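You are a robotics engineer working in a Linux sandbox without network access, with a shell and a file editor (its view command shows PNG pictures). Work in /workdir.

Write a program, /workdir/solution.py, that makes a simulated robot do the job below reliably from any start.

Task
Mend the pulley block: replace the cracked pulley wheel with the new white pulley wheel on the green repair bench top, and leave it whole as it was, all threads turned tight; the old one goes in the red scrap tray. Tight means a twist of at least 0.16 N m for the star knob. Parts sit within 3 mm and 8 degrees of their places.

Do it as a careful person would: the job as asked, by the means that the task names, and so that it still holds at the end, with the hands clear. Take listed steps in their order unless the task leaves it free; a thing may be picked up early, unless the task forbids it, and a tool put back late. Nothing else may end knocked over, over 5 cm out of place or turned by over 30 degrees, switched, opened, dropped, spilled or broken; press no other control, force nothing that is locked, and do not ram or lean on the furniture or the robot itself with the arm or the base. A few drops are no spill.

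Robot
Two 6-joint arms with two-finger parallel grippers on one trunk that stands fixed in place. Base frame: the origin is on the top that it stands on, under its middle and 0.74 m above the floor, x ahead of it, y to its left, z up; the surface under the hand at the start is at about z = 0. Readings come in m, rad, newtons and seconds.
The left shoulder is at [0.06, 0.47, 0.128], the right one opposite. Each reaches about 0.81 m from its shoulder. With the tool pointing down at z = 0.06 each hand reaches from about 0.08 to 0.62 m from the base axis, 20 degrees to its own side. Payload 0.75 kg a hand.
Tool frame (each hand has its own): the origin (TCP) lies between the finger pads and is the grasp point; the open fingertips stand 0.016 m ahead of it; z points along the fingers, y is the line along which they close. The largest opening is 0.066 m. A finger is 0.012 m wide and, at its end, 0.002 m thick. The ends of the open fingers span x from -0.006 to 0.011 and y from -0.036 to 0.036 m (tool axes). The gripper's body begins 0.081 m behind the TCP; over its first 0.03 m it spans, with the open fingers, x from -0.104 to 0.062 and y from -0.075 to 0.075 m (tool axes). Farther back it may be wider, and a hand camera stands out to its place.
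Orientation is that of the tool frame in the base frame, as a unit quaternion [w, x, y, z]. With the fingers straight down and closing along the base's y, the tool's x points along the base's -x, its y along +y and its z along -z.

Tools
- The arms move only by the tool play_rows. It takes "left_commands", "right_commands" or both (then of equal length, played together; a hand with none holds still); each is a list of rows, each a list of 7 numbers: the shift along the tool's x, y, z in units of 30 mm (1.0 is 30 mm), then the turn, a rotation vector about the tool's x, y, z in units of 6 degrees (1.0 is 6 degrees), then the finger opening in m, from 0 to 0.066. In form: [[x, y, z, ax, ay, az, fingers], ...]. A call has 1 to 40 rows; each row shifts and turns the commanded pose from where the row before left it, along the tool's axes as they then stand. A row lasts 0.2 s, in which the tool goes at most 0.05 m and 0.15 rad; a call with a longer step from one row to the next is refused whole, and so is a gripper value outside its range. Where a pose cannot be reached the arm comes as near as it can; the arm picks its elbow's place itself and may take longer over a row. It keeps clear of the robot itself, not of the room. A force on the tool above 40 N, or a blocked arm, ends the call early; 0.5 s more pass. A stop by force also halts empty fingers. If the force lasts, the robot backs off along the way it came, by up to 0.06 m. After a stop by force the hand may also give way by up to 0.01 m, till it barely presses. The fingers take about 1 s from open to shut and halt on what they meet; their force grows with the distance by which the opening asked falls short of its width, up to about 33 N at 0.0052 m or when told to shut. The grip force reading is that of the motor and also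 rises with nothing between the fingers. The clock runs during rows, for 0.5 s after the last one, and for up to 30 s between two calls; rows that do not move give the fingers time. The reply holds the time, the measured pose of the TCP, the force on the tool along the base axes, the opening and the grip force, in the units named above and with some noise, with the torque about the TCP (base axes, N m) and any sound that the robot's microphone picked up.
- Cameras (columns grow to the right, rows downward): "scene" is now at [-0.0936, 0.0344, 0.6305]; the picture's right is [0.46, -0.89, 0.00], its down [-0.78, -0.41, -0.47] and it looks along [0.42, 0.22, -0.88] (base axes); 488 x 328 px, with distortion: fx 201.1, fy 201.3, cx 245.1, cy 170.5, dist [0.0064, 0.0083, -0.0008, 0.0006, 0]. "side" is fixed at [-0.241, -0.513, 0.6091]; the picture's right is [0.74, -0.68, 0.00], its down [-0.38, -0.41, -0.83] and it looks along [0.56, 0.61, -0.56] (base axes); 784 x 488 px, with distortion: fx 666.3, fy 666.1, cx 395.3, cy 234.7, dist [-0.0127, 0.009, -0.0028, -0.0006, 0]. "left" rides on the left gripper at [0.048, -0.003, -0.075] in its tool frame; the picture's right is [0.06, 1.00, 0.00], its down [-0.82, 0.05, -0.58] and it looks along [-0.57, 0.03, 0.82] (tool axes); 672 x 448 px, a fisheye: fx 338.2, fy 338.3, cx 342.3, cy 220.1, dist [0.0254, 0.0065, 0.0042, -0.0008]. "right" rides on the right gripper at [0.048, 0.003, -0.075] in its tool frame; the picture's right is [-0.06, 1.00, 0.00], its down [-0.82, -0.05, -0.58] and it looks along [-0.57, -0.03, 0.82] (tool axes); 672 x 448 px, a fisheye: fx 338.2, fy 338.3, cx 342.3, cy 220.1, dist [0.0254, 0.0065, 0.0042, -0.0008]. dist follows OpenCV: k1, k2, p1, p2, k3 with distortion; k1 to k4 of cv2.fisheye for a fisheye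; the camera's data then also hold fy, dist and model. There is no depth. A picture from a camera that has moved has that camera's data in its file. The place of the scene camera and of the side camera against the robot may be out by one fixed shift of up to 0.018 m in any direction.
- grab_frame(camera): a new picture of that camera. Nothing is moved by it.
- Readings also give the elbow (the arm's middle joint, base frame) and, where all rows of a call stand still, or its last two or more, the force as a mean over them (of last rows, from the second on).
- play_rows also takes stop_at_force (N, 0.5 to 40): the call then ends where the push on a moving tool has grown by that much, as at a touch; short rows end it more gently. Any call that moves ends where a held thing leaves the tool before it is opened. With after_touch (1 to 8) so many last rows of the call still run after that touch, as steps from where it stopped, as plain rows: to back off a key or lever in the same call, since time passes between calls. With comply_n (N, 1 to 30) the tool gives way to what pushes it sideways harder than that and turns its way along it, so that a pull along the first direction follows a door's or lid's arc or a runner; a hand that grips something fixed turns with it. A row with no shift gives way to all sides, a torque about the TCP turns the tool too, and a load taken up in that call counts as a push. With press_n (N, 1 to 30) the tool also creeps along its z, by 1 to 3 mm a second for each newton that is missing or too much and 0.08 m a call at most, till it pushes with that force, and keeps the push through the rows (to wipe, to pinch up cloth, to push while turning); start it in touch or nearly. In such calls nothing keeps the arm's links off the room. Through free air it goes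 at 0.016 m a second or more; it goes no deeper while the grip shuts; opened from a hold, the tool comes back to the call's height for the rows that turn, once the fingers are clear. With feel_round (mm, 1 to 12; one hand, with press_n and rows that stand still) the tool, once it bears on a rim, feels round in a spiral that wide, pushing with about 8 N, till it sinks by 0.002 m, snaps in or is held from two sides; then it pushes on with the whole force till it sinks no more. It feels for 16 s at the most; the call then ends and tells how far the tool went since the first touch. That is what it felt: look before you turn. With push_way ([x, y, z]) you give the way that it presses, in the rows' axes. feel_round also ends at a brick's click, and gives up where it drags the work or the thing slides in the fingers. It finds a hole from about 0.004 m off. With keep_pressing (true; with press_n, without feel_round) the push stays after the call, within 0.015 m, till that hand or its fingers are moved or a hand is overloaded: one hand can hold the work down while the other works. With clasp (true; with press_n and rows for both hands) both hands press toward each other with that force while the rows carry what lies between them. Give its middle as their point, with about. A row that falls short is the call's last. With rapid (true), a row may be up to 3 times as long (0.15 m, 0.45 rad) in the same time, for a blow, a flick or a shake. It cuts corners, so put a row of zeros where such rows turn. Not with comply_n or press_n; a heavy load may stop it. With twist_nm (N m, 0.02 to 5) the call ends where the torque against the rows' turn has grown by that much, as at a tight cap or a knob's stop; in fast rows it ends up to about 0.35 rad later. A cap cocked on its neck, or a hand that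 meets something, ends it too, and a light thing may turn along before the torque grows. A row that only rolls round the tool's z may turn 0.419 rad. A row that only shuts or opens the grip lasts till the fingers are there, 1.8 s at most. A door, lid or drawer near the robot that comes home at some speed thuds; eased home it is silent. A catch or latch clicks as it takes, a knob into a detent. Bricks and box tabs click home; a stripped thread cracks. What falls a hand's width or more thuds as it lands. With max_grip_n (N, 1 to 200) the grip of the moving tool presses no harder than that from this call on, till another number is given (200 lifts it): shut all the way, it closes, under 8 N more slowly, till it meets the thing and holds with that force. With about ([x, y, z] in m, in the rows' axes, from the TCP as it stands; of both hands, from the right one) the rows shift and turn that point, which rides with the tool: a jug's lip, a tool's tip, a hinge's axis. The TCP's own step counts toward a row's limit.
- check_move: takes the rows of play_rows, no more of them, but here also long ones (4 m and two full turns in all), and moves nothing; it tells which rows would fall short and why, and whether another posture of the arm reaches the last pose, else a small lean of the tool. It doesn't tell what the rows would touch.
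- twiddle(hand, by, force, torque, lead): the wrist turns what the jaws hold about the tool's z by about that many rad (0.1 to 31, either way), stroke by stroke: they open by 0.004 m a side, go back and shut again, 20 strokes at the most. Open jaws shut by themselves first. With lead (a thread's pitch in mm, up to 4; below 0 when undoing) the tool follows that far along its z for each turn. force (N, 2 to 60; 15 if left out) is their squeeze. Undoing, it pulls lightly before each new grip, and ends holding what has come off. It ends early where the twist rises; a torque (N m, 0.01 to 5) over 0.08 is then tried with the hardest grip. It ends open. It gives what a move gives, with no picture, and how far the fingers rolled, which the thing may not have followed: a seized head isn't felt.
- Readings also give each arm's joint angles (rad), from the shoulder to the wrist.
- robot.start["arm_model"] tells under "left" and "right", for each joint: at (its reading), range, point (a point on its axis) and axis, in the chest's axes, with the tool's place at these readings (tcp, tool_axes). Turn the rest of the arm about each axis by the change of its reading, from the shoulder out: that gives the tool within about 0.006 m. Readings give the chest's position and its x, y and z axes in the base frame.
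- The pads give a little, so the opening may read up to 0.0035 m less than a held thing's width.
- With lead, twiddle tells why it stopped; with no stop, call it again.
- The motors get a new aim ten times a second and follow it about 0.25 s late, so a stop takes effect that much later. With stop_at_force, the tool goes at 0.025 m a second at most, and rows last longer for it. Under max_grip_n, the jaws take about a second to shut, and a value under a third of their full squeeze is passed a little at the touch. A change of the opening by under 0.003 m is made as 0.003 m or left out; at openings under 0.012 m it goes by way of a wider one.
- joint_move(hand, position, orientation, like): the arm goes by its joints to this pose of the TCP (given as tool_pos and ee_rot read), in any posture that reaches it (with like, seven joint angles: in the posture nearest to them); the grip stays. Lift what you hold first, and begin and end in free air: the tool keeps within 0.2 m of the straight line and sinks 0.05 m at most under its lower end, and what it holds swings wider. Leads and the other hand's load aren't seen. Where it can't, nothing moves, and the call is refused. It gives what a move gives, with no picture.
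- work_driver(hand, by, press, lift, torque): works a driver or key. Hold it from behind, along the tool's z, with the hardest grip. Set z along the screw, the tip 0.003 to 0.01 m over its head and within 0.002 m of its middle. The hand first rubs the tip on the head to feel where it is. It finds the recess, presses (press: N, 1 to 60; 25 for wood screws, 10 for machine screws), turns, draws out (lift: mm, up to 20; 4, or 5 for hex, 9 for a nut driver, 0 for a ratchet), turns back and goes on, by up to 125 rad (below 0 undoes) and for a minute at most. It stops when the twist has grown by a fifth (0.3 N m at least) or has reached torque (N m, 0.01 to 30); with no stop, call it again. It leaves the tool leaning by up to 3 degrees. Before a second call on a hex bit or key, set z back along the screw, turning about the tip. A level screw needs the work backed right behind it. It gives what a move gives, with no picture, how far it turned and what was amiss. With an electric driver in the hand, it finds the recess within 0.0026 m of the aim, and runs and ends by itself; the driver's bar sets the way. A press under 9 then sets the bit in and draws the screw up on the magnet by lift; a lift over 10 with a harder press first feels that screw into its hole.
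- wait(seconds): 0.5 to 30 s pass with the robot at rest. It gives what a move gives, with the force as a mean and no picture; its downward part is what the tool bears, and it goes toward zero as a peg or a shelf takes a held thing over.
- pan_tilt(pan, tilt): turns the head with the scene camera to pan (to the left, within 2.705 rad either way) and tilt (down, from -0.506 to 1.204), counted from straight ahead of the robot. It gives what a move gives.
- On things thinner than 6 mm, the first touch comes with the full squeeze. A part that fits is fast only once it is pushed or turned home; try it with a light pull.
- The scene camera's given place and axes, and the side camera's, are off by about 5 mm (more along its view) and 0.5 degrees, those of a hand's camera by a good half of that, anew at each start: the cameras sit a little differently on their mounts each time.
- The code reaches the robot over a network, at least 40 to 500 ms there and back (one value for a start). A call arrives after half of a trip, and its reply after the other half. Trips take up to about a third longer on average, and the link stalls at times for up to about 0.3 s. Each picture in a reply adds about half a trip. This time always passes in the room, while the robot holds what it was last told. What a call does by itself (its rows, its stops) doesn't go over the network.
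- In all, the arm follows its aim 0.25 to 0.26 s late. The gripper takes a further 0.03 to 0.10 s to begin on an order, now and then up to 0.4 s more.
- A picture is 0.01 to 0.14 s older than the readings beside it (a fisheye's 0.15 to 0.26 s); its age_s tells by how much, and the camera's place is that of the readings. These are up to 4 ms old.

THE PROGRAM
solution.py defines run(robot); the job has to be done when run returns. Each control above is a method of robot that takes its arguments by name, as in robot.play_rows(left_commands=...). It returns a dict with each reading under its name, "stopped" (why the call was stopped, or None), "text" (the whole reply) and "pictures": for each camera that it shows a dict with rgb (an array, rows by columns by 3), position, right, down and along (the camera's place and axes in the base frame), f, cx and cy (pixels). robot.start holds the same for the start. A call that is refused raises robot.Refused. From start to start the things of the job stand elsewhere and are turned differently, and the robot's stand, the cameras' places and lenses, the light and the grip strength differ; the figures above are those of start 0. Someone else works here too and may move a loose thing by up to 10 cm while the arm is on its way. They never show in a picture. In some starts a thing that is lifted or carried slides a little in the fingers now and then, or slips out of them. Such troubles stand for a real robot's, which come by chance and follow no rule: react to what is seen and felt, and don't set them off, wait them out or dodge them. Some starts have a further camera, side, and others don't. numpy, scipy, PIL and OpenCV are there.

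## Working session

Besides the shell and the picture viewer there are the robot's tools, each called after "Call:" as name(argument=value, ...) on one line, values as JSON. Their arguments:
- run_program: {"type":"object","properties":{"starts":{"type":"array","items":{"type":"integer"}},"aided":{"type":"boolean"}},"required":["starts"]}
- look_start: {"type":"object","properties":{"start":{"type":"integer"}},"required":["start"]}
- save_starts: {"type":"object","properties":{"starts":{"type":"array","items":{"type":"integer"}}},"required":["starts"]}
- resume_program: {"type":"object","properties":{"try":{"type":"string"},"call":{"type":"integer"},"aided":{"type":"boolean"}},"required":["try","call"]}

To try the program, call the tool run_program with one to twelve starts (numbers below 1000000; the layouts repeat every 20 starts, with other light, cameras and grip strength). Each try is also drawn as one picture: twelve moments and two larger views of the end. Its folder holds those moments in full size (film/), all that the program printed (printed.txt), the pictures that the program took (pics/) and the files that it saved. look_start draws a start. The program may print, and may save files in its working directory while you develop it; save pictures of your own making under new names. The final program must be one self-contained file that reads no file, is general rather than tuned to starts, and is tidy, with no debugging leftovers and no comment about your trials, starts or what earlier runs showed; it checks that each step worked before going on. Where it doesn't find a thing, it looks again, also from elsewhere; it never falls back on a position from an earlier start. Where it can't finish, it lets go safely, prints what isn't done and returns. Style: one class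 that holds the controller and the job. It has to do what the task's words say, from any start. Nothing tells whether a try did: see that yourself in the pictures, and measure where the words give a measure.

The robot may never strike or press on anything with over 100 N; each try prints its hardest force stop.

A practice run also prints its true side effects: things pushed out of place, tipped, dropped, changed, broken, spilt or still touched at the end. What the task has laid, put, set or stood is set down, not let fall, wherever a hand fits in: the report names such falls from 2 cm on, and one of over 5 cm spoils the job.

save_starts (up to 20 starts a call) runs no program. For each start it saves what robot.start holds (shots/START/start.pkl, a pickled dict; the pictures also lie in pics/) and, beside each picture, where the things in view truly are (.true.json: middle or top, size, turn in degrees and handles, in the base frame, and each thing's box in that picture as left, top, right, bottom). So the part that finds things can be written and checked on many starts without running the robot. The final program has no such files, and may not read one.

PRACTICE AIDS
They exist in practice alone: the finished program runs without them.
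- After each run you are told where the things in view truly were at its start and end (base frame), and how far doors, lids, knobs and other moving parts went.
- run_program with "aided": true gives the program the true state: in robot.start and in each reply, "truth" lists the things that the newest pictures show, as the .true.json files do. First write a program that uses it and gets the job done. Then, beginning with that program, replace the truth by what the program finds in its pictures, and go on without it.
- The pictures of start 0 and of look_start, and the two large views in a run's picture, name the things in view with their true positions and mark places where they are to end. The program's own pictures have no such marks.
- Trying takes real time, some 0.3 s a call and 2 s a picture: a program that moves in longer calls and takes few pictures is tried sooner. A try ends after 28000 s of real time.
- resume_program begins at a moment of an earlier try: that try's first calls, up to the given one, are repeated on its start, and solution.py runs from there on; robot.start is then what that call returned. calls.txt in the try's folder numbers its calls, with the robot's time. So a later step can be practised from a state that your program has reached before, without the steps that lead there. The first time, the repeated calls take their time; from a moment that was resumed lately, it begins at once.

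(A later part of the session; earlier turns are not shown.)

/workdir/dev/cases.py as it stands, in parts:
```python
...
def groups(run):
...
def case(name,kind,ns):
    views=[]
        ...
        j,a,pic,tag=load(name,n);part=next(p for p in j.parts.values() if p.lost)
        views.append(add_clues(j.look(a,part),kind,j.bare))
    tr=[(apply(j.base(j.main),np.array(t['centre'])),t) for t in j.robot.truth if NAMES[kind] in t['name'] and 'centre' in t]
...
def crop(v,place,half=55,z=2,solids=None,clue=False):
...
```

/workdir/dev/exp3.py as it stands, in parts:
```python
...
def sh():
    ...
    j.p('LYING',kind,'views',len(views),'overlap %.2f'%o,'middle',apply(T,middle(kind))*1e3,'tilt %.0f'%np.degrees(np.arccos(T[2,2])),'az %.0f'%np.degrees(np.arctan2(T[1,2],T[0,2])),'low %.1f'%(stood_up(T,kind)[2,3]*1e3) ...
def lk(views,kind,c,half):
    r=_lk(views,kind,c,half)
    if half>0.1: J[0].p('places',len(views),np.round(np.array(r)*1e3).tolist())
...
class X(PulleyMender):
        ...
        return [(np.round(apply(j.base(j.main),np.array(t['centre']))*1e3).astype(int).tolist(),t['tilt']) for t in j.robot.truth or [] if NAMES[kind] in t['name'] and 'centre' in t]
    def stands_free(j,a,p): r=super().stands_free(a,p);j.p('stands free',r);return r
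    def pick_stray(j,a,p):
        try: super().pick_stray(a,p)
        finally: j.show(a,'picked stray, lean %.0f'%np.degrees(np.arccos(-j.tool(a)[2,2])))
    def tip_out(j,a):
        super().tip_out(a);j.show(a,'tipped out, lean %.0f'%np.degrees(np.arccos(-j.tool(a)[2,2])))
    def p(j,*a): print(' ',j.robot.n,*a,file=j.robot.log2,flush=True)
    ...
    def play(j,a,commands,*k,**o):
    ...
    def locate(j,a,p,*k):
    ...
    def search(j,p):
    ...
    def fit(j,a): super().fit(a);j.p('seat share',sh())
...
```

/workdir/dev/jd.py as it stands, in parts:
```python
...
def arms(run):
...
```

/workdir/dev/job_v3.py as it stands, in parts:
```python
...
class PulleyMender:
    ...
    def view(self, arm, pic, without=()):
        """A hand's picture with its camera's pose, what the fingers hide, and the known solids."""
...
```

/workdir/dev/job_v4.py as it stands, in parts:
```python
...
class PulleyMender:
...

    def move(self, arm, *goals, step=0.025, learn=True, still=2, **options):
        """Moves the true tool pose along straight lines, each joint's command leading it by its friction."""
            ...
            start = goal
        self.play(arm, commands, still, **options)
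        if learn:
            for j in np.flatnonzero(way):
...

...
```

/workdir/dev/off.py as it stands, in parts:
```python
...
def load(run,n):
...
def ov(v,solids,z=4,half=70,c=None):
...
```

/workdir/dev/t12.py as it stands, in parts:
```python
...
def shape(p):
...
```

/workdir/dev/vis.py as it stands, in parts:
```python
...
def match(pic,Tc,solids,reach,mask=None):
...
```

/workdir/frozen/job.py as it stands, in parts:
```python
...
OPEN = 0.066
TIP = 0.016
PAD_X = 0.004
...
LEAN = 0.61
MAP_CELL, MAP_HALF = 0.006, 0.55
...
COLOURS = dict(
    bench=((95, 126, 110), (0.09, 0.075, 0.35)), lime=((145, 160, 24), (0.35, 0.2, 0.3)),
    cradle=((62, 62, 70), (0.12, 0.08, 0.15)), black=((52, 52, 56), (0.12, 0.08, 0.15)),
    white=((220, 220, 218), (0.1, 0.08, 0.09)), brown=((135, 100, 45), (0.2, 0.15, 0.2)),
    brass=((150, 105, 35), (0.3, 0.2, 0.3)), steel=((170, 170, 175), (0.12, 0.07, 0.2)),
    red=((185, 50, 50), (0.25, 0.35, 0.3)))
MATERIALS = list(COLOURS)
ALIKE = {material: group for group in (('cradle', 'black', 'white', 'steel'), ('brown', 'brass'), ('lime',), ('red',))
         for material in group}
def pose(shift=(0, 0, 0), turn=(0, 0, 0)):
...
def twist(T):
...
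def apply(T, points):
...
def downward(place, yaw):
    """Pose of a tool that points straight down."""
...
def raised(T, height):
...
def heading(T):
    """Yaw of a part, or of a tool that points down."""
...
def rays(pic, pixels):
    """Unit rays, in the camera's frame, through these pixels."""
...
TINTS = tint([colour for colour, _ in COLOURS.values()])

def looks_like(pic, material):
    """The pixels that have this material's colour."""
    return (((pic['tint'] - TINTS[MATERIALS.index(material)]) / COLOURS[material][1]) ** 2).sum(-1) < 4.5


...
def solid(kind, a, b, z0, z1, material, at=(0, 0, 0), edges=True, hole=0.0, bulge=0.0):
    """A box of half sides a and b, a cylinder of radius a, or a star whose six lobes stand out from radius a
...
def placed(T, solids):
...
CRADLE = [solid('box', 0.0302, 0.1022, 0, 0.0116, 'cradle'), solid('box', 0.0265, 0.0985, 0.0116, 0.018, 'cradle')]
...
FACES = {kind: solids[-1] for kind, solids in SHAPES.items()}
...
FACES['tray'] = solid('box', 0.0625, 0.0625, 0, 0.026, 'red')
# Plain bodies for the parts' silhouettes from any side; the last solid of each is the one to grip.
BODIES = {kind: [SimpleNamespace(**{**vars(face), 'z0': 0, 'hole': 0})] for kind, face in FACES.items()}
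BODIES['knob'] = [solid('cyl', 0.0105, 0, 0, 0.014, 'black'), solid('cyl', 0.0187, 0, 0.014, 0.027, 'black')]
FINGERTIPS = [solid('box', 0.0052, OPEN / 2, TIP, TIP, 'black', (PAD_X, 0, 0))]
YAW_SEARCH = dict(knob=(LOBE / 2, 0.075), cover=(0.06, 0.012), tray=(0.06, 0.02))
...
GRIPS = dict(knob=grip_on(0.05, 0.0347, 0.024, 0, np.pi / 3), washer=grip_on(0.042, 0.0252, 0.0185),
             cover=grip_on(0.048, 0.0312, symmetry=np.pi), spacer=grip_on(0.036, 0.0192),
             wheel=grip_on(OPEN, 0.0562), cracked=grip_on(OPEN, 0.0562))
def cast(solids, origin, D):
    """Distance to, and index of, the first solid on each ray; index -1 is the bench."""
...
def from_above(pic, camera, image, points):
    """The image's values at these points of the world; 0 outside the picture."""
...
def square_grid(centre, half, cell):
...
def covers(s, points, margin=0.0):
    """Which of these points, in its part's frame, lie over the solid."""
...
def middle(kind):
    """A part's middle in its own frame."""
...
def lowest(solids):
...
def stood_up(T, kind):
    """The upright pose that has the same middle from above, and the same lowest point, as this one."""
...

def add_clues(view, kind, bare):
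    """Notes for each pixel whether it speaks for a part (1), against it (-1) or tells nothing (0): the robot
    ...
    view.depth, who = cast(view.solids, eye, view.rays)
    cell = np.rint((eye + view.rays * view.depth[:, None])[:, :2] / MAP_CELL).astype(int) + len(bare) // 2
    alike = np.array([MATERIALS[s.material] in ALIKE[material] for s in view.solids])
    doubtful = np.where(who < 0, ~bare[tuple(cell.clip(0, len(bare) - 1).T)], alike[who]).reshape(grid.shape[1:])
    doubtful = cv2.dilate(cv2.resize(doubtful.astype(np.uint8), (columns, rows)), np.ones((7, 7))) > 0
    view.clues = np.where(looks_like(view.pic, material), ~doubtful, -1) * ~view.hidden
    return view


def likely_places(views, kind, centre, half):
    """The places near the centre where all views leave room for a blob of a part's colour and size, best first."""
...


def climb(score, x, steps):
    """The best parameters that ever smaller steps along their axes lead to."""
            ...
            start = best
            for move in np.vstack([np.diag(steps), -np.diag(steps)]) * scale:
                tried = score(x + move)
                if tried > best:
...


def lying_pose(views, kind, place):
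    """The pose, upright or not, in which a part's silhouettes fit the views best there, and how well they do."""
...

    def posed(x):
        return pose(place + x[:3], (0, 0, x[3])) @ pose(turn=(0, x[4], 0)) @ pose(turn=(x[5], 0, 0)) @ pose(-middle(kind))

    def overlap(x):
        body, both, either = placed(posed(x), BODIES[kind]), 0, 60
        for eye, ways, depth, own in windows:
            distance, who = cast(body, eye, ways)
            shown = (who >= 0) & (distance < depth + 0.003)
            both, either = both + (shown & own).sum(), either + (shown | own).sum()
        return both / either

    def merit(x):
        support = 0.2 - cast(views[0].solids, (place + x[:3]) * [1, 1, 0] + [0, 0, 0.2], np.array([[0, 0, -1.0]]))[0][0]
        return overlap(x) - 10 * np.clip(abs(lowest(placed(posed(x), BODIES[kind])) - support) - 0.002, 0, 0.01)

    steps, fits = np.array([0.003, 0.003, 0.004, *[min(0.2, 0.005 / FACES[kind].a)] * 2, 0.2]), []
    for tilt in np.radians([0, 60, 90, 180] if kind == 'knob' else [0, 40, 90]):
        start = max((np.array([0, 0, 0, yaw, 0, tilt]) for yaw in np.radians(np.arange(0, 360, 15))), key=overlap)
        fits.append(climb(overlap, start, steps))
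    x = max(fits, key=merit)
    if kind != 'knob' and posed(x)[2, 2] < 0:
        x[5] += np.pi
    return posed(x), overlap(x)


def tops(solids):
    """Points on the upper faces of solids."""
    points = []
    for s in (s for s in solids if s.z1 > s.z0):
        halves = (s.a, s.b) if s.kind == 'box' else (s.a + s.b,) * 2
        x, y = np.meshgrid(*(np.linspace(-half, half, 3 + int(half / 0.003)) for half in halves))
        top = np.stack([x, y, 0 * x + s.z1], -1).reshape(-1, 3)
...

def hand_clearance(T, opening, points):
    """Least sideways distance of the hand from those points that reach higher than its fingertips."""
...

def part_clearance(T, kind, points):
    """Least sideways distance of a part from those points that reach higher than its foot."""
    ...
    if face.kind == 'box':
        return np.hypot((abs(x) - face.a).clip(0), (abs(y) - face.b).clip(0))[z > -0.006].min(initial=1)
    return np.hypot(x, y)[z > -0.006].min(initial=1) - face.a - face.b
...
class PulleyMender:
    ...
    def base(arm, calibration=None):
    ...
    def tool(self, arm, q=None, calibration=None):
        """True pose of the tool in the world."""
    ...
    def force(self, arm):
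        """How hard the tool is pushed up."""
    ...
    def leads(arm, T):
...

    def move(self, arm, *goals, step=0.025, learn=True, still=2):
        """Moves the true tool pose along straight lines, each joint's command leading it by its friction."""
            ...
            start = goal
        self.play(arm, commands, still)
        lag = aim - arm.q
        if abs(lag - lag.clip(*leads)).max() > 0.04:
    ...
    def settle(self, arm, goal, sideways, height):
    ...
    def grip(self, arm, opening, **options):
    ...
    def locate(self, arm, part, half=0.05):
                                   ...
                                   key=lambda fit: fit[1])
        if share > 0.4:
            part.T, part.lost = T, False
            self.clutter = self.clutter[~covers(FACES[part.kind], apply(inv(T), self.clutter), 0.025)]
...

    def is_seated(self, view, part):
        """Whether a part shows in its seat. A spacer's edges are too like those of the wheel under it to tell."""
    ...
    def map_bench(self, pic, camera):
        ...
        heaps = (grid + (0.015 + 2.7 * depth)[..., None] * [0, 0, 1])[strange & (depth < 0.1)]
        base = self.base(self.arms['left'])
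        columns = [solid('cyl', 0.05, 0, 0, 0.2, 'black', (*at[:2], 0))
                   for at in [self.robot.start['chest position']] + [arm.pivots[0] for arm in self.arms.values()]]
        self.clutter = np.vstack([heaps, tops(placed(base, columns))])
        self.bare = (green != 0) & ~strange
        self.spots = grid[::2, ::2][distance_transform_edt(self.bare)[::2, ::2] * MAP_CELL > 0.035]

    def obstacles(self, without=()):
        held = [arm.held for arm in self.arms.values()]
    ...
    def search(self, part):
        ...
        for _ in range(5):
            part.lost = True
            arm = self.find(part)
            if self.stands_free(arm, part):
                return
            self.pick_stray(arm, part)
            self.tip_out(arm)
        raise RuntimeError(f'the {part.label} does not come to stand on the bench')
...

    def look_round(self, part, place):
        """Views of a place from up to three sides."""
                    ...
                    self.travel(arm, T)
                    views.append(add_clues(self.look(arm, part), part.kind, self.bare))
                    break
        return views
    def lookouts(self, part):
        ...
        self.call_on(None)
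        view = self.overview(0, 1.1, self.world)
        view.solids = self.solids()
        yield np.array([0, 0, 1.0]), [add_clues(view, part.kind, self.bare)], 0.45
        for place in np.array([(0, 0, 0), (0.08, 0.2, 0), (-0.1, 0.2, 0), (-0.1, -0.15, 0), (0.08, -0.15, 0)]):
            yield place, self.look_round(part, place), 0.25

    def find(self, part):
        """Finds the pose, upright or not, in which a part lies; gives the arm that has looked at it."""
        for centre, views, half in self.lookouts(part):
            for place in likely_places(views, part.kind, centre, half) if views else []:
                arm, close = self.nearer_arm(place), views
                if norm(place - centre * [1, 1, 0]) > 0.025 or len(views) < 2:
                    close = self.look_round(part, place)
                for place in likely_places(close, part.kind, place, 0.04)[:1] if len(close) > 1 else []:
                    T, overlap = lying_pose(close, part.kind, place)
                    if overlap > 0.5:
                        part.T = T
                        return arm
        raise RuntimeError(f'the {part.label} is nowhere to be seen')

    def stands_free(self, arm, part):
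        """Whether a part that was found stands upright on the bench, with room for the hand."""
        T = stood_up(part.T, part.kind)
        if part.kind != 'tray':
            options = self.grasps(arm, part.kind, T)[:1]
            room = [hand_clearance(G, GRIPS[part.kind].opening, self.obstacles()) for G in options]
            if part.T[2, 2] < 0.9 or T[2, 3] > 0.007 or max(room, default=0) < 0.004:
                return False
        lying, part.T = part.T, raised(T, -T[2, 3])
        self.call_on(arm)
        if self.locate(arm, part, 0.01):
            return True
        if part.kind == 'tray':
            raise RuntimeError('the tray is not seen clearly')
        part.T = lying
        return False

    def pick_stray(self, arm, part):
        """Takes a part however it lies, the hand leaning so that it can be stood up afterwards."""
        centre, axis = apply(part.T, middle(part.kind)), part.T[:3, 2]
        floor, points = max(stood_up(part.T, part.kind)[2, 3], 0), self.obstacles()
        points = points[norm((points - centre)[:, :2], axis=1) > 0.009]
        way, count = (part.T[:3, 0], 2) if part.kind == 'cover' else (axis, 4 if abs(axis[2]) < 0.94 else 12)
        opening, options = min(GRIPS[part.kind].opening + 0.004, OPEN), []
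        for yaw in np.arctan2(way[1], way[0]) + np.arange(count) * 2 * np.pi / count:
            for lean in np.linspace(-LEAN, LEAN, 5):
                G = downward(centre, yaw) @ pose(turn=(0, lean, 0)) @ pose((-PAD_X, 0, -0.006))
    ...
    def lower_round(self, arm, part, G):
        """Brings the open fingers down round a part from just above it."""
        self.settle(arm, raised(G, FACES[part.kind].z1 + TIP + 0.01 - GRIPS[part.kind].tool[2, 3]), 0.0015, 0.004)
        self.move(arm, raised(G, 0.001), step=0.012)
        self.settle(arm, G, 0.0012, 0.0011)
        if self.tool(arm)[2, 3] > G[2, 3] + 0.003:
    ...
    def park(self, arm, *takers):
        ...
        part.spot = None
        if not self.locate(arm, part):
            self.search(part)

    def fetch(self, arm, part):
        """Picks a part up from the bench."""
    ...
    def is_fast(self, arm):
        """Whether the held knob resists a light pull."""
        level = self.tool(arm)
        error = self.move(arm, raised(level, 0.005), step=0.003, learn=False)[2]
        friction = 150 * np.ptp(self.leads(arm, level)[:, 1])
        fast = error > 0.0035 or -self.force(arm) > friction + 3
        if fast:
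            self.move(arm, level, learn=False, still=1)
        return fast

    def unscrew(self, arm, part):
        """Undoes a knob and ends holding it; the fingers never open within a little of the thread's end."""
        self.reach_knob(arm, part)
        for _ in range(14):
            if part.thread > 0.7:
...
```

```bash
cd /workdir/dev && cat > t_share.py <<'E'
from off import *
import re,os,collections
S=collections.defaultdict(list)
for d in sorted(glob.glob('/workdir/runs/01[5-7]*')):
    name=os.path.basename(d)
    for l in open(d+'/log.txt'):
        m=re.match(r'\s*(\d+) locate ([a-z ]+?) True \[(.*?)\]',l)
        if not m: continue
        try: j,a,pic,tag=load(name,int(m[1]))
        except Exception as e: continue
        pos=np.array([float(x) for x in m[3].split()])*1e-3
        part=min((p for p in j.parts.values() if p.label==m[2]),key=lambda p:norm(p.T[:3,3]-pos))
        v=j.look(a,part);T,s=j.fit_part(v,part,pose(pos,(0,0,heading(part.T))))
        S[m[2]+(' seated' if pos[2]>0.02 else '')].append(round(float(s),2))
for k,v in S.items(): print(k,len(v),np.sort(v)[:8],np.median(v))
E
time python t_share.py
```

```text
knob seated 65 [0.67 0.67 0.68 0.69 0.69 0.69 0.69 0.7 ] 0.89
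knob 57 [0.4  0.43 0.45 0.48 0.49 0.51 0.7  0.73] 0.86
washer 55 [0.43 0.43 0.55 0.57 0.62 0.63 0.65 0.66] 0.85
cover 28 [0.   0.07 0.09 0.74 0.76 0.77 0.81 0.81] 0.84
spacer 25 [0.6  0.69 0.71 0.73 0.75 0.76 0.82 0.83] 0.87
tray 12 [0.66 0.7  0.73 0.74 0.75 0.76 0.77 0.79] 0.765
cracked wheel 17 [0.73 0.87 0.87 0.87 0.88 0.88 0.88 0.89] 0.9
new wheel 15 [0.85 0.9  0.91 0.92 0.93 0.93 0.93 0.94] 0.94
real	0m25.408s
user	0m25.326s
sys	0m0.306s
```

```bash
cd /workdir/dev && cat > t_share.py <<'E'
from off import *
import re,os,collections
ims=[]
for d in sorted(glob.glob('/workdir/runs/01[5-7]*')):
    name=os.path.basename(d)
    for l in open(d+'/log.txt'):
        m=re.match(r'\s*(\d+) locate (knob|washer) True \[(.*?)\]',l)
        if not m: continue
        try: j,a,pic,tag=load(name,int(m[1]))
        except Exception as e: continue
        pos=np.array([float(x) for x in m[3].split()])*1e-3
        part=min((p for p in j.parts.values() if p.label==m[2]),key=lambda p:norm(p.T[:3,3]-pos))
        v=j.look(a,part);T,s=j.fit_part(v,part,pose(pos,(0,0,heading(part.T))))
        if s<0.6: print(name,tag,round(s,2),l.strip()[:130]);ims.append(ov(v,placed(T,SHAPES[part.kind]),2,60))
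ims+=[0*ims[0]]*(-len(ims)%5)
cv2.imwrite('/workdir/view/a.png',np.vstack([np.hstack(ims[i:i+5]) for i in range(0,len(ims),5)]))
E
time python t_share.py
```

```text
015_start31 snap:look:locate:locate 0.57 107 locate washer True [ 78.71 136.87   0.14] change [-0.38 -0.34  0.14  0.  ] [0.54, 0.52, 0.0, 0.0]
017_start40 snap:look:locate:locate 0.43 60 locate knob True [-98.09  10.35  -0.07] change [ -80.98   23.79   -0.07 -193.69] [0.0, 0.1, 0.47]
017_start40 snap:look:locate:locate 0.48 94 locate knob True [-34.83 130.39  -0.44] change [-55.85  66.23  -0.44 391.33] [0.0, 0.54, 0.0, 0.0]
017_start40 snap:look:locate:locate 0.43 109 locate washer True [164.75  79.26   0.07] change [166.05  41.53   0.07  -0.  ] [0.0, 0.31, 0.43, 0.28]
017_start40 snap:look:locate:locate 0.43 130 locate washer True [  0.   115.77  -0.08] change [-23.87  12.98  -0.08   0.  ] [0.25, 0.41, 0.17]
017_start41 snap:look:locate:locate 0.45 68 locate knob True [ 49.52 -89.35   0.21] change [ 187.25 -203.56    0.21 -333.96] [0.0, 0.0, 0.44, 0.12]
017_start45 snap:look:locate:locate 0.49 61 locate knob True [-96.76  -7.9   -0.42] change [-78.76  16.9   -0.42 402.18] [0.36, 0.48, 0.23]
017_start45 snap:look:locate:locate 0.4 95 locate knob True [-153.3    26.76    0.08] change [-139.99  -43.09    0.08   98.03] [0.31, 0.45, 0.19]
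017_start45 snap:look:locate:locate 0.55 150 locate washer True [56.18 44.86  0.07] change [87.05 -7.35  0.07 -0.  ] [0.26, 0.55]
017_start48 snap:look:locate:locate 0.51 59 locate knob True [-224.02  124.42   -0.09] change [-202.05  160.96   -0.09 -698.42] [0.0, 0.42, 0.11]
real	0m17.632s
user	0m17.783s
sys	0m0.168s
```

View /workdir/view/a.png

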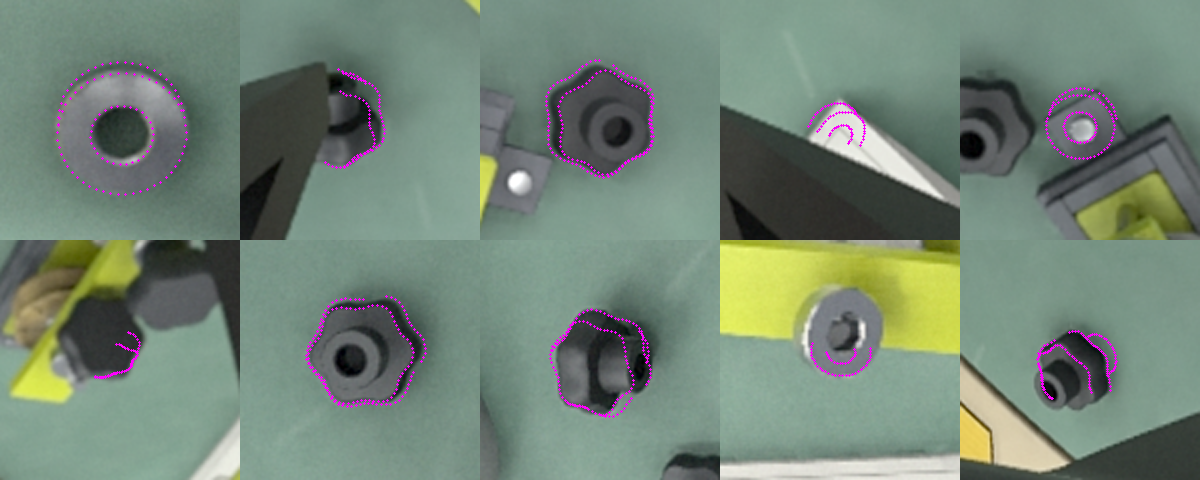

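```bash
cd /workdir && cp job.py dev/job_v8.py && python - <<'E'
s=open('job.py').read()
def rep(a,b,n=1):
    global s
    assert s.count(a)==n,(a,s.count(a))
    s=s.replace(a,b)
def cut(a,b,new):
    global s
    i=s.index(a);k=s.index(b,i)
    s=s[:i]+new+s[k:]
rep('''def looks_like(pic, material):
    """The pixels that have this material's colour."""
    return (((pic['tint'] - TINTS[MATERIALS.index(material)]) / COLOURS[material][1]) ** 2).sum(-1) < 4.5
''','''def unlike(pic, material):
    """How far each pixel's colour is from this material's."""
    return (((pic['tint'] - TINTS[MATERIALS.index(material)]) / COLOURS[material][1]) ** 2).sum(-1)


def looks_like(pic, material):
    return unlike(pic, material) < 4.5
''')
rep('''BODIES['knob'] = [solid('cyl', 0.0105, 0, 0, 0.014, 'black'), solid('cyl', 0.0187, 0, 0.014, 0.027, 'black')]
''','''BODIES['knob'] = [solid('cyl', radius, 0, z0, z1, 'black')
                  for radius, z0, z1 in ((0.0105, 0, 0.014), (0.0175, 0.014, 0.027), (0.0197, 0.0165, 0.024))]
# The tilts, in degrees, at which a part comes to rest on a level face.
RESTS = {**dict.fromkeys(FACES, (0, 90)), 'knob': (0, 61, 90, 180), 'tray': (0,)}
''')
rep('''# Plain bodies for the parts' silhouettes from any side; the last solid of each is the one to grip.''',
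    '''# Plain bodies for the parts' silhouettes from any side; the last solid of each is the widest.''')
rep('''    cell = np.rint((eye + view.rays * view.depth[:, None])[:, :2] / MAP_CELL).astype(int) + len(bare) // 2
    alike = np.array([MATERIALS[s.material] in ALIKE[material] for s in view.solids])
    doubtful = np.where(who < 0, ~bare[tuple(cell.clip(0, len(bare) - 1).T)], alike[who]).reshape(grid.shape[1:])
    doubtful = cv2.dilate(cv2.resize(doubtful.astype(np.uint8), (columns, rows)), np.ones((7, 7))) > 0
    view.clues = np.where(looks_like(view.pic, material), ~doubtful, -1) * ~view.hidden
''','''    alike = np.array([MATERIALS[s.material] in ALIKE[material] for s in view.solids])
    doubtful = np.where(who < 0, ~on_map(bare, eye + view.rays * view.depth[:, None]), alike[who])
    doubtful = cv2.resize(doubtful.reshape(grid.shape[1:]).astype(np.uint8), (columns, rows))
    own = unlike(view.pic, material) < unlike(view.pic, 'bench').clip(0, 8)
    view.clues = np.where(own, cv2.dilate(doubtful, np.ones((7, 7))) == 0, -1) * ~view.hidden
''')
rep('''def add_clues(''','''def on_map(chart, points):
    """What a map of the bench says under these points."""
    cell = (np.rint(points[..., :2] / MAP_CELL).astype(int) + len(chart) // 2).clip(0, len(chart) - 1)
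    return chart[cell[..., 0], cell[..., 1]]


def support(solids, place):
    """The height of the uppermost face at a place."""
    return 0.2 - cast(solids, np.array([*place[:2], 0.2]), np.array([[0, 0, -1.0]]))[0][0]


def add_clues(''')
cut('def likely_places(','def climb(','''def likely_places(views, kind, centre, half, bare):
    """The places near the centre where all views leave room for a blob of a part's colour and size, best first."""
    size, layers = FACES[kind].a, []
    cell, heights = 0.001 + size / 15, np.arange(0.004, 0.1, 0.006)
    grid = square_grid((*centre[:2], 0), half + size, cell)
    ceiling = np.where(covers(CRADLE[0], grid, size), 0.1, 0.035) * on_map(bare, grid)
    for z in heights:
        clues = np.array([from_above(view.pic, view.camera, view.clues, grid + (0, 0, z)) for view in views])
        hull = clues.clip(0).mean(0) * (clues.min(0) > -0.5)
        near, wide = (cv2.GaussianBlur(hull, (0, 0), k * size / cell, borderType=0) for k in (0.7, 1.5))
        layers.append((near - wide) * (1 - z) * (z < ceiling))
    best, height, places = np.max(layers, 0), heights[np.argmax(layers, 0)], []
    while len(places) < 3 and best.max() > 0.04:
        peak = np.unravel_index(best.argmax(), best.shape)
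        places.append(grid[peak] + (0, 0, height[peak]))
        best[norm(grid - grid[peak], axis=-1) < size + 0.02] = 0
    return places


''')
rep('''            for move in np.vstack([np.diag(steps), -np.diag(steps)]) * scale:
''','''            for move in np.vstack([np.diag(steps)[steps > 0], -np.diag(steps)[steps > 0]]) * scale:
''')
cut('    def posed(x):','def tops(','''    def posed(x):
        turned = pose(place + x[:3], (0, 0, x[3])) @ pose(turn=(0, x[4], 0)) @ pose(turn=(x[5], 0, 0))
        return turned @ pose(-middle(kind))

    def overlap(x):
        body, both, either = placed(posed(x), BODIES[kind]), 0, 60
        for eye, ways, depth, own in windows:
            distance, who = cast(body, eye, ways)
            shown = (who >= 0) & (distance < depth + 0.003)
            both, either = both + (shown & own).sum(), either + (shown | own).sum()
        return both / either

    def merit(x):
        hover = lowest(placed(posed(x), BODIES[kind])) - support(views[0].solids, place + x[:3])
        return overlap(x) - 10 * np.clip(abs(hover) - 0.002, 0, 0.01)

    steps, fits = np.array([0.003, 0.003, 0.004, *[min(0.2, 0.005 / FACES[kind].a)] * 2, 0.2]), []
    for tilt in np.radians(RESTS[kind]):
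        x = np.array([0, 0, 0, 0, 0, tilt])
        for _ in range(2):
            x = max((np.r_[x[:3], yaw, x[4:]] for yaw in np.radians(np.arange(0, 360, 15))), key=overlap)
            x = climb(overlap, x, steps * [1, 1, 1, 1, 0, 0])
        propped = climb(overlap, x, steps)
        fits += [(merit(x), x), (overlap(propped) - 0.12, propped)]
    x = max(fits, key=lambda fit: fit[0])[1]
    if kind != 'knob' and posed(x)[2, 2] < 0:
        x[5] += np.pi
    return posed(x), overlap(x)


''')
cut('def hand_clearance(','def part_clearance(','''def outside(along, across):
    """Distance from a rectangle, given how far a point lies beyond its sides; below zero within it."""
    return np.hypot(along.clip(0), across.clip(0)) + np.maximum(along, across).clip(None, 0)


def hand_clearance(T, opening, points):
    """Least sideways distance of the hand from those points that reach higher than its fingertips."""
    x, y, z = apply(inv(T), points).T
    up = TIP + 0.006 - z
    fingers = opening / 2 + np.interp(up, [0.005, 0.03, 0.055], [0.002, 0.015, 0.042])
    boxes = ((0, -0.001 - 0.36 * up.clip(0, 0.1), 0.01 + 0.18 * up.clip(0, 0.1), fingers),
             (0.076, 0.02, 0.075, 0.025), (0.094, -0.104, 0.062, 0.075))
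    return min(outside(np.maximum(back - x, x - front), abs(y) - side)[up > foot].min(initial=1)
               for foot, back, front, side in boxes)


''')
rep('''        return np.hypot((abs(x) - face.a).clip(0), (abs(y) - face.b).clip(0))[z > -0.006].min(initial=1)''',
    '''        return outside(abs(x) - face.a, abs(y) - face.b)[z > -0.006].min(initial=1)''')
rep('''def move(self, arm, *goals, step=0.025, learn=True, still=2):''','''def move(self, arm, *goals, step=0.025, learn=True, still=2, **options):''')
rep('''        self.play(arm, commands, still)
        lag =''','''        self.play(arm, commands, still, **options)
        lag =''')
cut('''        if share > 0.4:
            part.T, part.lost = T, False''','    def is_seated','''        as_left = part.seated or part.kind != 'knob' and norm((T - part.T)[:3, 3]) < 0.005
        if share < (0.4 if as_left else 0.58):
            return False
        part.T, part.lost = T, False
        self.clutter = self.clutter[~covers(FACES[part.kind], apply(inv(T), self.clutter), 0.025)]
        return True

''')
cut('''            part.lost = True
            arm = self.find(part)''','''            self.pick_stray(arm, part)''','''            part.lost = True
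            arm, views = self.find(part)
            if self.stands(part, views) and (part.kind == 'tray' or self.has_room(arm, part)):
                part.lost = False
                return
''')
cut('    def find(self, part):','    def tip_out(','''    def find(self, part):
        """Finds the pose, upright or not, in which a part lies; gives the arm that has seen it, and its views."""
        for centre, views, half in self.lookouts(part):
            for place in likely_places(views, part.kind, centre, half, self.bare) if views else []:
                close = views
                if norm((place - centre)[:2]) > 0.03 or len(views) < 2:
                    close = self.look_round(part, place)
                for spot in likely_places(close, part.kind, place, 0.04, self.bare)[:1] if len(close) > 1 else []:
                    T, overlap = lying_pose(close, part.kind, spot)
                    if overlap > 0.5:
                        part.T = T
                        return self.nearer_arm(centre if close is views else place), close
        raise RuntimeError(f'the {part.label} is nowhere to be seen')

    def stands(self, part, views):
        """Whether the edges of a part that was found are those of an upright one; they then give its pose."""
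        T = stood_up(part.T, part.kind)
        T[2, 3] = support(self.solids([part]), T[:3, 3])
        fits = [self.fit_part(view, part, T, 0.008) for view in views]
        level = part.kind != 'knob' and part.T[2, 2] > 0.97 and abs(part.T[2, 3] - T[2, 3]) < 0.005
        if np.median([share for _, share in fits]) < (0.45 if level else 0.62):
            return False
        part.T = max(fits, key=lambda fit: fit[1])[0]
        return True

    def has_room(self, arm, part):
        """Whether an upright part stands on the bench with room for the hand."""
        points = self.obstacles([part])
        return part.T[2, 3] < 0.007 and any(hand_clearance(G, GRIPS[part.kind].opening, points) > 0.004
                                            for G in self.grasps(arm, part.kind, part.T))

    def pick_stray(self, arm, part):
        """Takes a part however it lies, the hand leaning clear of things and so that the part can be stood up."""
        if part.kind == 'tray':
            raise RuntimeError('the tray is not seen clearly')
        centre, axis = apply(part.T, middle(part.kind)), part.T[:3, 2]
        floor, points = max(stood_up(part.T, part.kind)[2, 3], 0), self.obstacles()
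        points = points[(norm((points - centre)[:, :2], axis=1) > 0.009) & (points[:, 2] > floor + 0.003)]
        way, count = (part.T[:3, 0], 2) if part.kind == 'cover' else (axis, 24)
        opening, options = min(GRIPS[part.kind].opening + 0.004, OPEN), []
        for yaw in np.arctan2(way[1], way[0]) + np.arange(count) * 2 * np.pi / count:
            for lean in np.linspace(-LEAN, LEAN, 5):
                G = downward(centre, yaw) @ pose(turn=(0, lean, 0)) @ pose((-PAD_X, 0, -0.006))
                G = raised(G, max(floor + 0.002 - lowest(placed(G, FINGERTIPS)), 0))
                if self.posture(arm, G) is not None and self.posture(arm, raised(G, 0.05)) is not None:
                    askew = max(np.arccos(-axis @ G[:3, 2]), 0.7) + 0.2 * abs(lean) + 2 * abs(axis @ G[:3, 1])
                    room = min(hand_clearance(raised(G, z), opening, points) for z in (0, 0.02))
                    options.append((min(room, 0.004 + room / 4, 0.007) - 0.003 * askew, G))
        if not options:
            raise RuntimeError(f'the {part.label} is out of reach')
        G = max(options, key=lambda option: option[0])[1]
        self.call_on(arm)
        arm.opening = opening
        self.travel(arm, raised(G, 0.05))
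        self.lower_round(arm, part, G)
        if self.grip(arm, 0, max_grip_n=20) < 0.006:
            raise RuntimeError(f'the fingers did not close on the {part.label}')
        part.in_hand = inv(self.tool(arm)) @ part.T
        arm.held, arm.hold = part, min(arm.width, GRIPS[part.kind].width)
        self.move(arm, raised(G, 0.045), step=0.008)

''')
rep('''        self.settle(arm, raised(G, FACES[part.kind].z1 + TIP + 0.01 - GRIPS[part.kind].tool[2, 3]), 0.0015, 0.004)
        self.move(arm, raised(G, 0.001), step=0.012)
''','''        self.settle(arm, raised(G, FACES[part.kind].z1 + TIP + 0.01 - GRIPS[part.kind].tool[2, 3]), 0.0015, 0.004)
        self.move(arm, raised(G, 0.001), step=0.012, stop_at_force=22)
''')
rep('''            if not self.locate(arm, part):
                self.search(part)
            elif norm(part.T[:3, 3] - before[:3, 3]) < 0.012:
                G =''','''            if not self.locate(arm, part) or not self.has_room(arm, part):
                self.search(part)
            elif norm(part.T[:3, 3] - before[:3, 3]) < 0.012 and abs(twist(inv(before) @ part.T)[5]) < 0.1:
                G =''')
cut('''        level = self.tool(arm)
        error = self.move(arm, raised(level, 0.005)''','    def unscrew(','''        level = self.tool(arm)
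        friction = 150 * np.ptp(self.leads(arm, level)[:, 1])
        for pull in (0.005, 0.008, 0.011):
            risen = pull - self.move(arm, raised(level, pull), step=0.003, learn=False)[2]
            if -self.force(arm) > friction + 3:
                break
            if risen > 0.003:
                return False
        self.move(arm, level, learn=False, still=1)
        return True

''')
open('job.py','w').write(s)
s=open('dev/exp3.py').read()
rep('def lk(views,kind,c,half):\n    r=_lk(views,kind,c,half)','def lk(views,kind,c,half,bare):\n    r=_lk(views,kind,c,half,bare)')
rep("    def stands_free(j,a,p): r=super().stands_free(a,p);j.p('stands free',r);return r\n","    def stands(j,p,v): sh();r=super().stands(p,v);j.p('stands',r,sh());return r\n    def has_room(j,a,p):\n        r=super().has_room(a,p)\n        if not r: j.p('NO ROOM',p.label,p.T[:3,3]*1e3)\n        return r\n")
open('dev/exp3.py','w').write(s)
E
cd dev && cat > t_ly.py <<'E'
from cases import *
import sys
rows=[]
for g in groups(sys.argv[1]):
    j,part,views,tr=case(*g);J[:]=[j]
    a=j.nearer_arm(part.T[:3,3]);c=apply(views[-1].camera,np.zeros(3))
    pl=job._lk if 0 else job.likely_places
    P=pl(views,g[1],c,0.25,j.bare)
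    if not P: print(g,'nothing');continue
    T,o=job.lying_pose(views,g[1],P[0]);part.T=T;j.stands(part,views)
    if len(views)==3: rows.append(np.hstack([crop(v,P[0],45,2,placed(T,BODIES[g[1]])) for v in views]))
rows+=[0*rows[0]]*(-len(rows)%2)
cv2.imwrite('/workdir/view/a.png',np.vstack([np.hstack(rows[i:i+2]) for i in range(0,len(rows),2)]))
E
python t_ly.py 024 | sed 's/  */ /g' | cut -c1-200
```

```text
 63 places 3 [[118.0, -38.0, 22.0]]
 63 LYING knob views 3 overlap 0.83 middle [118.15 -38.7 20. ] tilt 0 az 0 low -0.2 cpu 0.3 TRUTH [([-6, 43, 83], 0), ([111, -38, 13], 0)]
 63 stands True [0.81, 0.86, 0.86]
 85 places 2 [[-228.0, 4.0, 28.0], [-267.0, -7.0, 28.0], [-269.0, 77.0, 28.0]]
 85 LYING knob views 2 overlap 0.64 middle [-248.56 -43.95 91. ] tilt 180 az -90 low 84.3 cpu 0.3 TRUTH [([-6, 43, 83], 0), ([-158, 137, 18], 90)]
 85 stands False [0.25, 0.34]
 117 places 3 [[-230.0, -100.0, 22.0], [-151.0, 136.0, 22.0], [-284.0, -95.0, 4.0]]
 117 LYING knob views 3 overlap 0.65 middle [-224.04 -71.1 41. ] tilt 61 az 75 low 22.0 cpu 0.3 TRUTH [([-6, 43, 83], 0), ([-158, 137, 18], 90)]
 117 stands False [0.24, 0.25, 0.15]
 140 places 2 [[-227.0, 8.0, 22.0], [-263.0, -8.0, 28.0], [-270.0, 73.0, 34.0]]
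 140 LYING knob views 2 overlap 0.63 middle [-243.7 -35.13 80. ] tilt 34 az -116 low 57.4 cpu 0.2 TRUTH [([-6, 43, 83], 0), ([-171, 127, 18], 90)]
 140 stands False [0.28, 0.22]
 172 places 3 [[-259.0, -101.0, 16.0], [-164.0, 128.0, 22.0], [-221.0, -108.0, 16.0]]
 172 LYING knob views 3 overlap 0.57 middle [-241.9 -69.66 46. ] tilt 148 az -121 low 31.0 cpu 0.3 TRUTH [([-6, 43, 83], 0), ([-171, 127, 18], 90)]
 172 stands False [0.18, 0.31, 0.14]
 192 places 2 [[-284.0, -106.0, 4.0], [-245.0, -100.0, 34.0], [-200.0, 182.0, 4.0]]
 192 LYING knob views 2 overlap 0.47 middle [-276.02 -102.6 15. ] tilt 61 az 62 low -4.0 cpu 0.2 TRUTH [([-6, 43, 83], 0), ([-203, 169, 18], 90)]
 192 stands False [0.29, 0.24]
 61 places 3 [[-54.0, -27.0, 16.0], [-249.0, -149.0, 22.0], [-2.0, -206.0, 4.0]]
 61 LYING knob views 3 overlap 0.82 middle [-50.69 -27.01 20. ] tilt 0 az 0 low -0.3 cpu 0.3 TRUTH [([-1, 45, 84], 0), ([-53, -25, 14], 0)]
 61 stands True [0.82, 0.9, 0.88]
 81 places 3 [[-52.0, -28.0, 16.0], [-2.0, -203.0, 4.0], [-238.0, -155.0, 28.0]]
 81 LYING knob views 3 overlap 0.82 middle [-52.3 -24.56 21. ] tilt 61 az 111 low 2.0 cpu 0.3 TRUTH [([-1, 44, 84], 0), ([-53, -25, 14], 0)]
 81 stands True [0.85, 0.86, 0.87]
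 116 places 3 [[-54.0, -30.0, 16.0], [-274.0, -166.0, 4.0], [-5.0, -216.0, 4.0]]
 116 LYING knob views 3 overlap 0.81 middle [-53.72 -26.45 20. ] tilt 61 az 111 low 1.0 cpu 0.3 TRUTH [([-1, 44, 84], 0), ([-55, -26, 14], 0)]
 116 stands True [0.89, 0.86, 0.89]
 132 places 3 [[138.0, 166.0, 22.0]]
 132 LYING knob views 3 overlap 0.81 middle [137.98 166.1 18. ] tilt 0 az 0 low -2.2 cpu 0.3 TRUTH [([-1, 44, 84], 0), ([135, 169, 14], 0)]
 132 stands True [0.84, 0.96, 0.93]
 149 places 3 [[132.0, 184.0, 16.0]]
 149 LYING knob views 3 overlap 0.83 middle [131.17 186.45 16. ] tilt 61 az 144 low -3.0 cpu 0.3 TRUTH [([-1, 44, 84], 0), ([132, 187, 16], 60)]
 149 stands False [0.28, 0.43, 0.34]
 168 places 3 [[143.0, 177.0, 22.0]]
 168 LYING knob views 3 overlap 0.79 middle [141.19 178.34 19. ] tilt 61 az 154 low -0.0 cpu 0.3 TRUTH [([-1, 44, 84], 0), ([140, 181, 14], 0)]
 168 stands True [0.85, 0.89, 0.87]
 184 places 3 [[131.0, 173.0, 16.0]]
 184 LYING knob views 3 overlap 0.83 middle [129.57 174.87 17. ] tilt 61 az 159 low -2.0 cpu 0.3 TRUTH [([-1, 44, 84], 0), ([131, 176, 16], 60)]
 184 stands False [0.28, 0.48, 0.35]
 203 places 3 [[140.0, 177.0, 22.0]]
 203 LYING knob views 3 overlap 0.81 middle [140.93 175.99 18. ] tilt 0 az 0 low -2.2 cpu 0.3 TRUTH [([-1, 44, 84], 0), ([137, 180, 14], 0)]
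 203 stands True [0.88, 0.88, 0.8]
 221 places 3 [[141.0, 167.0, 16.0]]
 221 LYING knob views 3 overlap 0.83 middle [145.55 168.02 15. ] tilt 65 az 18 low -4.5 cpu 0.3 TRUTH [([-1, 44, 84], 0), ([137, 169, 16], 60)]
 221 stands False [0.17, 0.24, 0.31]
 238 places 3 [[133.0, 177.0, 22.0]]
 238 LYING knob views 3 overlap 0.81 middle [132.88 177.03 17. ] tilt 0 az 0 low -3.2 cpu 0.3 TRUTH [([-1, 44, 84], 0), ([129, 180, 14], 0)]
 238 stands True [0.93, 0.88, 0.77]
 285 places 3 [[-55.0, 50.0, 16.0], [-30.0, -120.0, 58.0], [-44.0, -81.0, 82.0]]
 285 LYING knob views 3 overlap 0.82 middle [-52.02 51.51 21. ] tilt 0 az 0 low 0.8 cpu 0.3 TRUTH [([-56, 54, 14], 0), ([-113, -6, 14], 0)]
 285 stands True [0.88, 0.86, 0.92]
 109 places 2 [[-224.0, 5.0, 22.0], [-135.0, -79.0, 10.0], [-117.0, 84.0, 4.0]]
 109 LYING knob views 2 overlap 0.65 middle [-242.54 -35.83 77. ] tilt 180 az -90 low 70.3 cpu 0.3 TRUTH [([2, 39, 85], 0), ([-141, -83, 16], 60)]
 109 stands False [0.36, 0.32]
```

View /workdir/view/a.png

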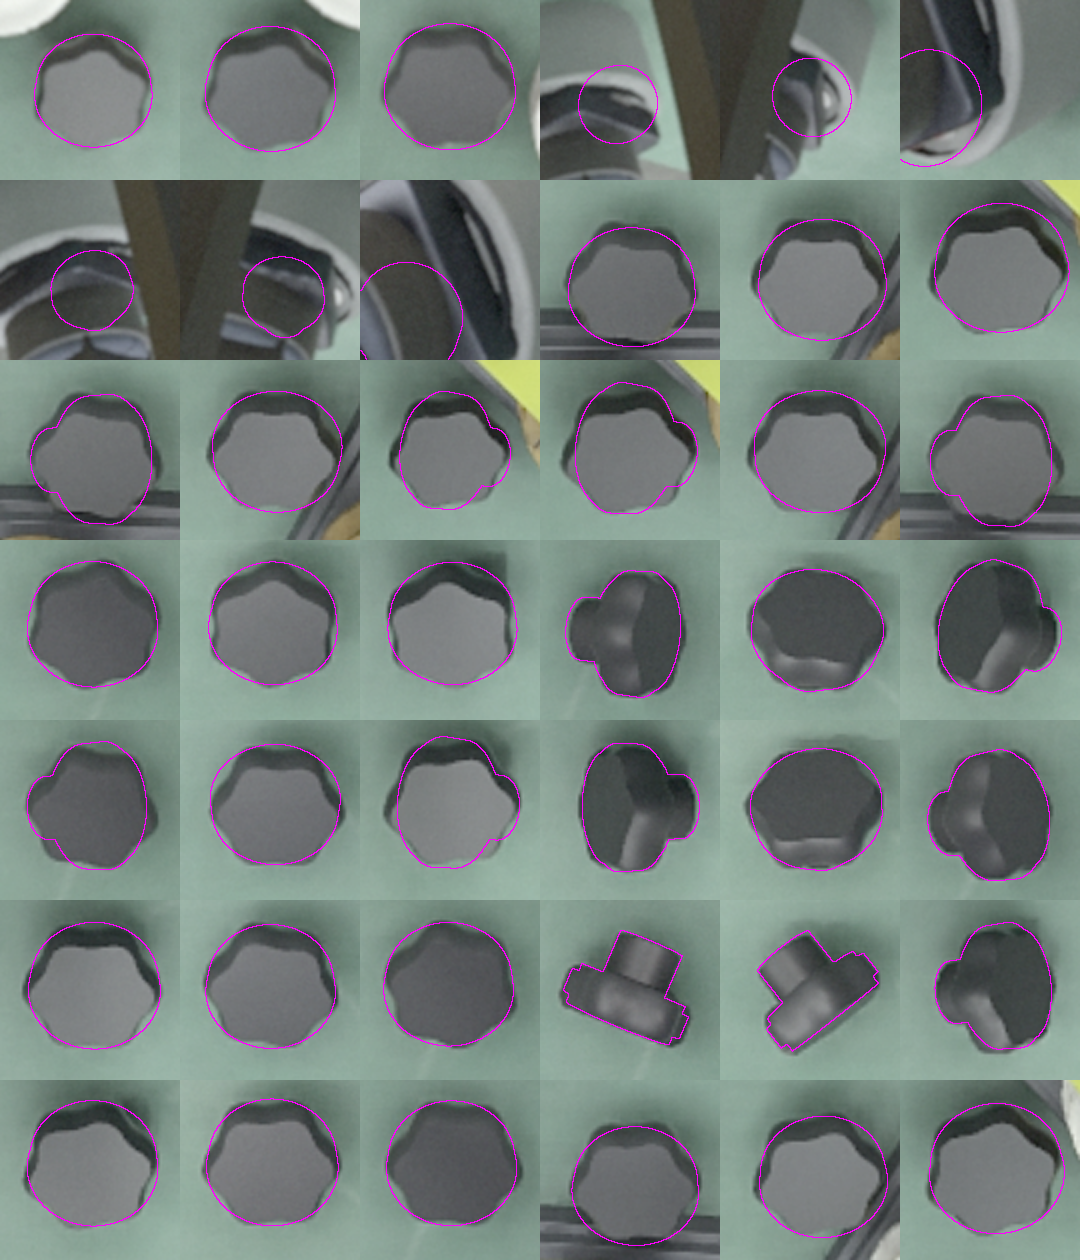

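```bash
cd /workdir && python - <<'E'
s=open('job.py').read()
def rep(a,b,n=1):
    global s
    assert s.count(a)==n,(a,s.count(a))
    s=s.replace(a,b)
rep('''        base = self.base(self.arms['left'])
        columns = [solid('cyl', 0.05, 0, 0, 0.2, 'black', (*at[:2], 0))
                   for at in [self.robot.start['chest position']] + [arm.pivots[0] for arm in self.arms.values()]]
        self.clutter = np.vstack([heaps, tops(placed(base, columns))])
''','''        self.clutter = np.vstack([heaps, tops(self.columns(0.05))])
''')
rep('''    def obstacles(self, without=()):''','''    def columns(self, radius):
        """The head's post and the arms' feet."""
        feet = [(0, 0)] + [arm.pivots[0][:2] for arm in self.arms.values()]
        return placed(self.base(self.arms['left']), [solid('cyl', radius, 0, 0, 0.2, 'black', (*at, 0)) for at in feet])

    def obstacles(self, without=()):''')
rep('''                    views.append(add_clues(self.look(arm, part), part.kind, self.bare))
''','''                    views.append(self.with_clues(self.look(arm, part), part))
''')
rep('''        view = self.overview(0, 1.1, self.world)
        view.solids = self.solids()
        yield np.array([0, 0, 1.0]), [add_clues(view, part.kind, self.bare)], 0.45
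''','''        yield np.zeros(3), [self.with_clues(self.overview(0, 1.1, self.world), part)], 0.45
''')
i=s.index('def add_clues(');k=s.index('def likely_places(')
s=s[:i]+s[k:]
rep('''    def look_round(self, part, place):''','''    def with_clues(self, view, part):
        """Notes for each pixel whether it speaks for a part (1), against it (-1) or tells nothing (0): the robot
        hides it, or what was there before may have the part's colour too."""
        rows, columns = view.hidden.shape
        material, eye = MATERIALS[FACES[part.kind].material], view.camera[:3, 3]
        grid = np.mgrid[1:rows:3, 1:columns:3][::-1]
        view.solids = self.solids([part]) + self.columns(0.065)
        view.rays = rays(view.pic, grid.reshape(2, -1).T) @ view.camera[:3, :3].T
        view.depth, who = cast(view.solids, eye, view.rays)
        alike = np.array([MATERIALS[s.material] in ALIKE[material] for s in view.solids])
        doubtful = np.where(who < 0, ~on_map(self.bare, eye + view.rays * view.depth[:, None]), alike[who])
        doubtful = cv2.resize(doubtful.reshape(grid.shape[1:]).astype(np.uint8), (columns, rows))
        own = unlike(view.pic, material) < unlike(view.pic, 'bench').clip(0, 8)
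        view.clues = np.where(own, cv2.dilate(doubtful, np.ones((7, 7))) == 0, -1) * ~view.hidden
        return view

    def look_round(self, part, place):''')
open('job.py','w').write(s)
s=open('dev/cases.py').read()
rep("add_clues(j.look(a,part),kind,j.bare)","j.with_clues(j.look(a,part),part)")
open('dev/cases.py','w').write(s)
E
cd dev; python t_ly.py 024_start7[02] | sed 's/  */ /g' | cut -c1-200; python - <<'E'
from off import *
ims=[]
for r in ('024_start70','024_start71','024_start72'):
    j,a,pic,tag=load(r,27);im=np.dstack([j.bare.astype(np.uint8)*200]*3)
    for p in tops(j.columns(0.05)): im[tuple(np.rint(p[:2]/MAP_CELL).astype(int).clip(-91,91)+91)][2]=255
    ims.append(cv2.resize(im[::-1,::-1],None,fx=2,fy=2,interpolation=0))
cv2.imwrite('/workdir/view/b.png',np.hstack(ims))
E
cd ..; python mont.py view/c.png 1 1 view/b.png view/a.png
```

```text
 63 places 3 [[118.0, -38.0, 22.0]]
 63 LYING knob views 3 overlap 0.83 middle [118.15 -38.7 20. ] tilt 0 az 0 low -0.2 cpu 0.3 TRUTH [([-6, 43, 83], 0), ([111, -38, 13], 0)]
 63 stands True [0.81, 0.86, 0.86]
 85 places 2 [[-108.0, -170.0, 4.0], [-135.0, -200.0, 34.0]]
 85 LYING knob views 2 overlap 0.28 middle [-116.42 -177.99 20. ] tilt 0 az 0 low -0.3 cpu 0.2 TRUTH [([-6, 43, 83], 0), ([-158, 137, 18], 90)]
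 85 stands False [0.24, 0.5]
 117 places 3 [[-151.0, 136.0, 22.0], [-235.0, 322.0, 4.0], [-264.0, 351.0, 4.0]]
 117 LYING knob views 3 overlap 0.66 middle [-149.2 134.64 26. ] tilt 61 az -90 low 7.0 cpu 0.3 TRUTH [([-6, 43, 83], 0), ([-158, 137, 18], 90)]
 117 stands False [0.32, 0.24, 0.24]
 140 places 2 [[-107.0, -169.0, 4.0], [-123.0, -205.0, 4.0]]
 140 LYING knob views 2 overlap 0.30 middle [-113.06 -176.68 13. ] tilt 61 az -21 low -6.0 cpu 0.2 TRUTH [([-6, 43, 83], 0), ([-171, 127, 18], 90)]
 140 stands False [0.31, 0.56]
 172 places 3 [[-164.0, 128.0, 22.0], [-234.0, 320.0, 4.0], [-264.0, 350.0, 4.0]]
 172 LYING knob views 3 overlap 0.68 middle [-165.45 124.77 22. ] tilt 61 az -159 low 3.0 cpu 0.4 TRUTH [([-6, 43, 83], 0), ([-171, 127, 18], 90)]
 172 stands False [0.29, 0.33, 0.39]
 192 places 2 [[-200.0, 182.0, 4.0], [-116.0, -183.0, 10.0], [-193.0, 143.0, 34.0]]
 192 LYING knob views 2 overlap 0.54 middle [-196.66 178.52 -1. ] tilt 61 az -21 low -20.0 cpu 0.2 TRUTH [([-6, 43, 83], 0), ([-203, 169, 18], 90)]
 192 stands False [0.32, 0.0]
 109 places 2 [[-135.0, -84.0, 10.0], [-126.0, -208.0, 4.0]]
 109 LYING knob views 2 overlap 0.36 middle [-135.39 -76.23 17. ] tilt 61 az -34 low -2.0 cpu 0.2 TRUTH [([2, 39, 85], 0), ([-141, -83, 16], 60)]
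 109 stands False [0.41, 0.39]
```

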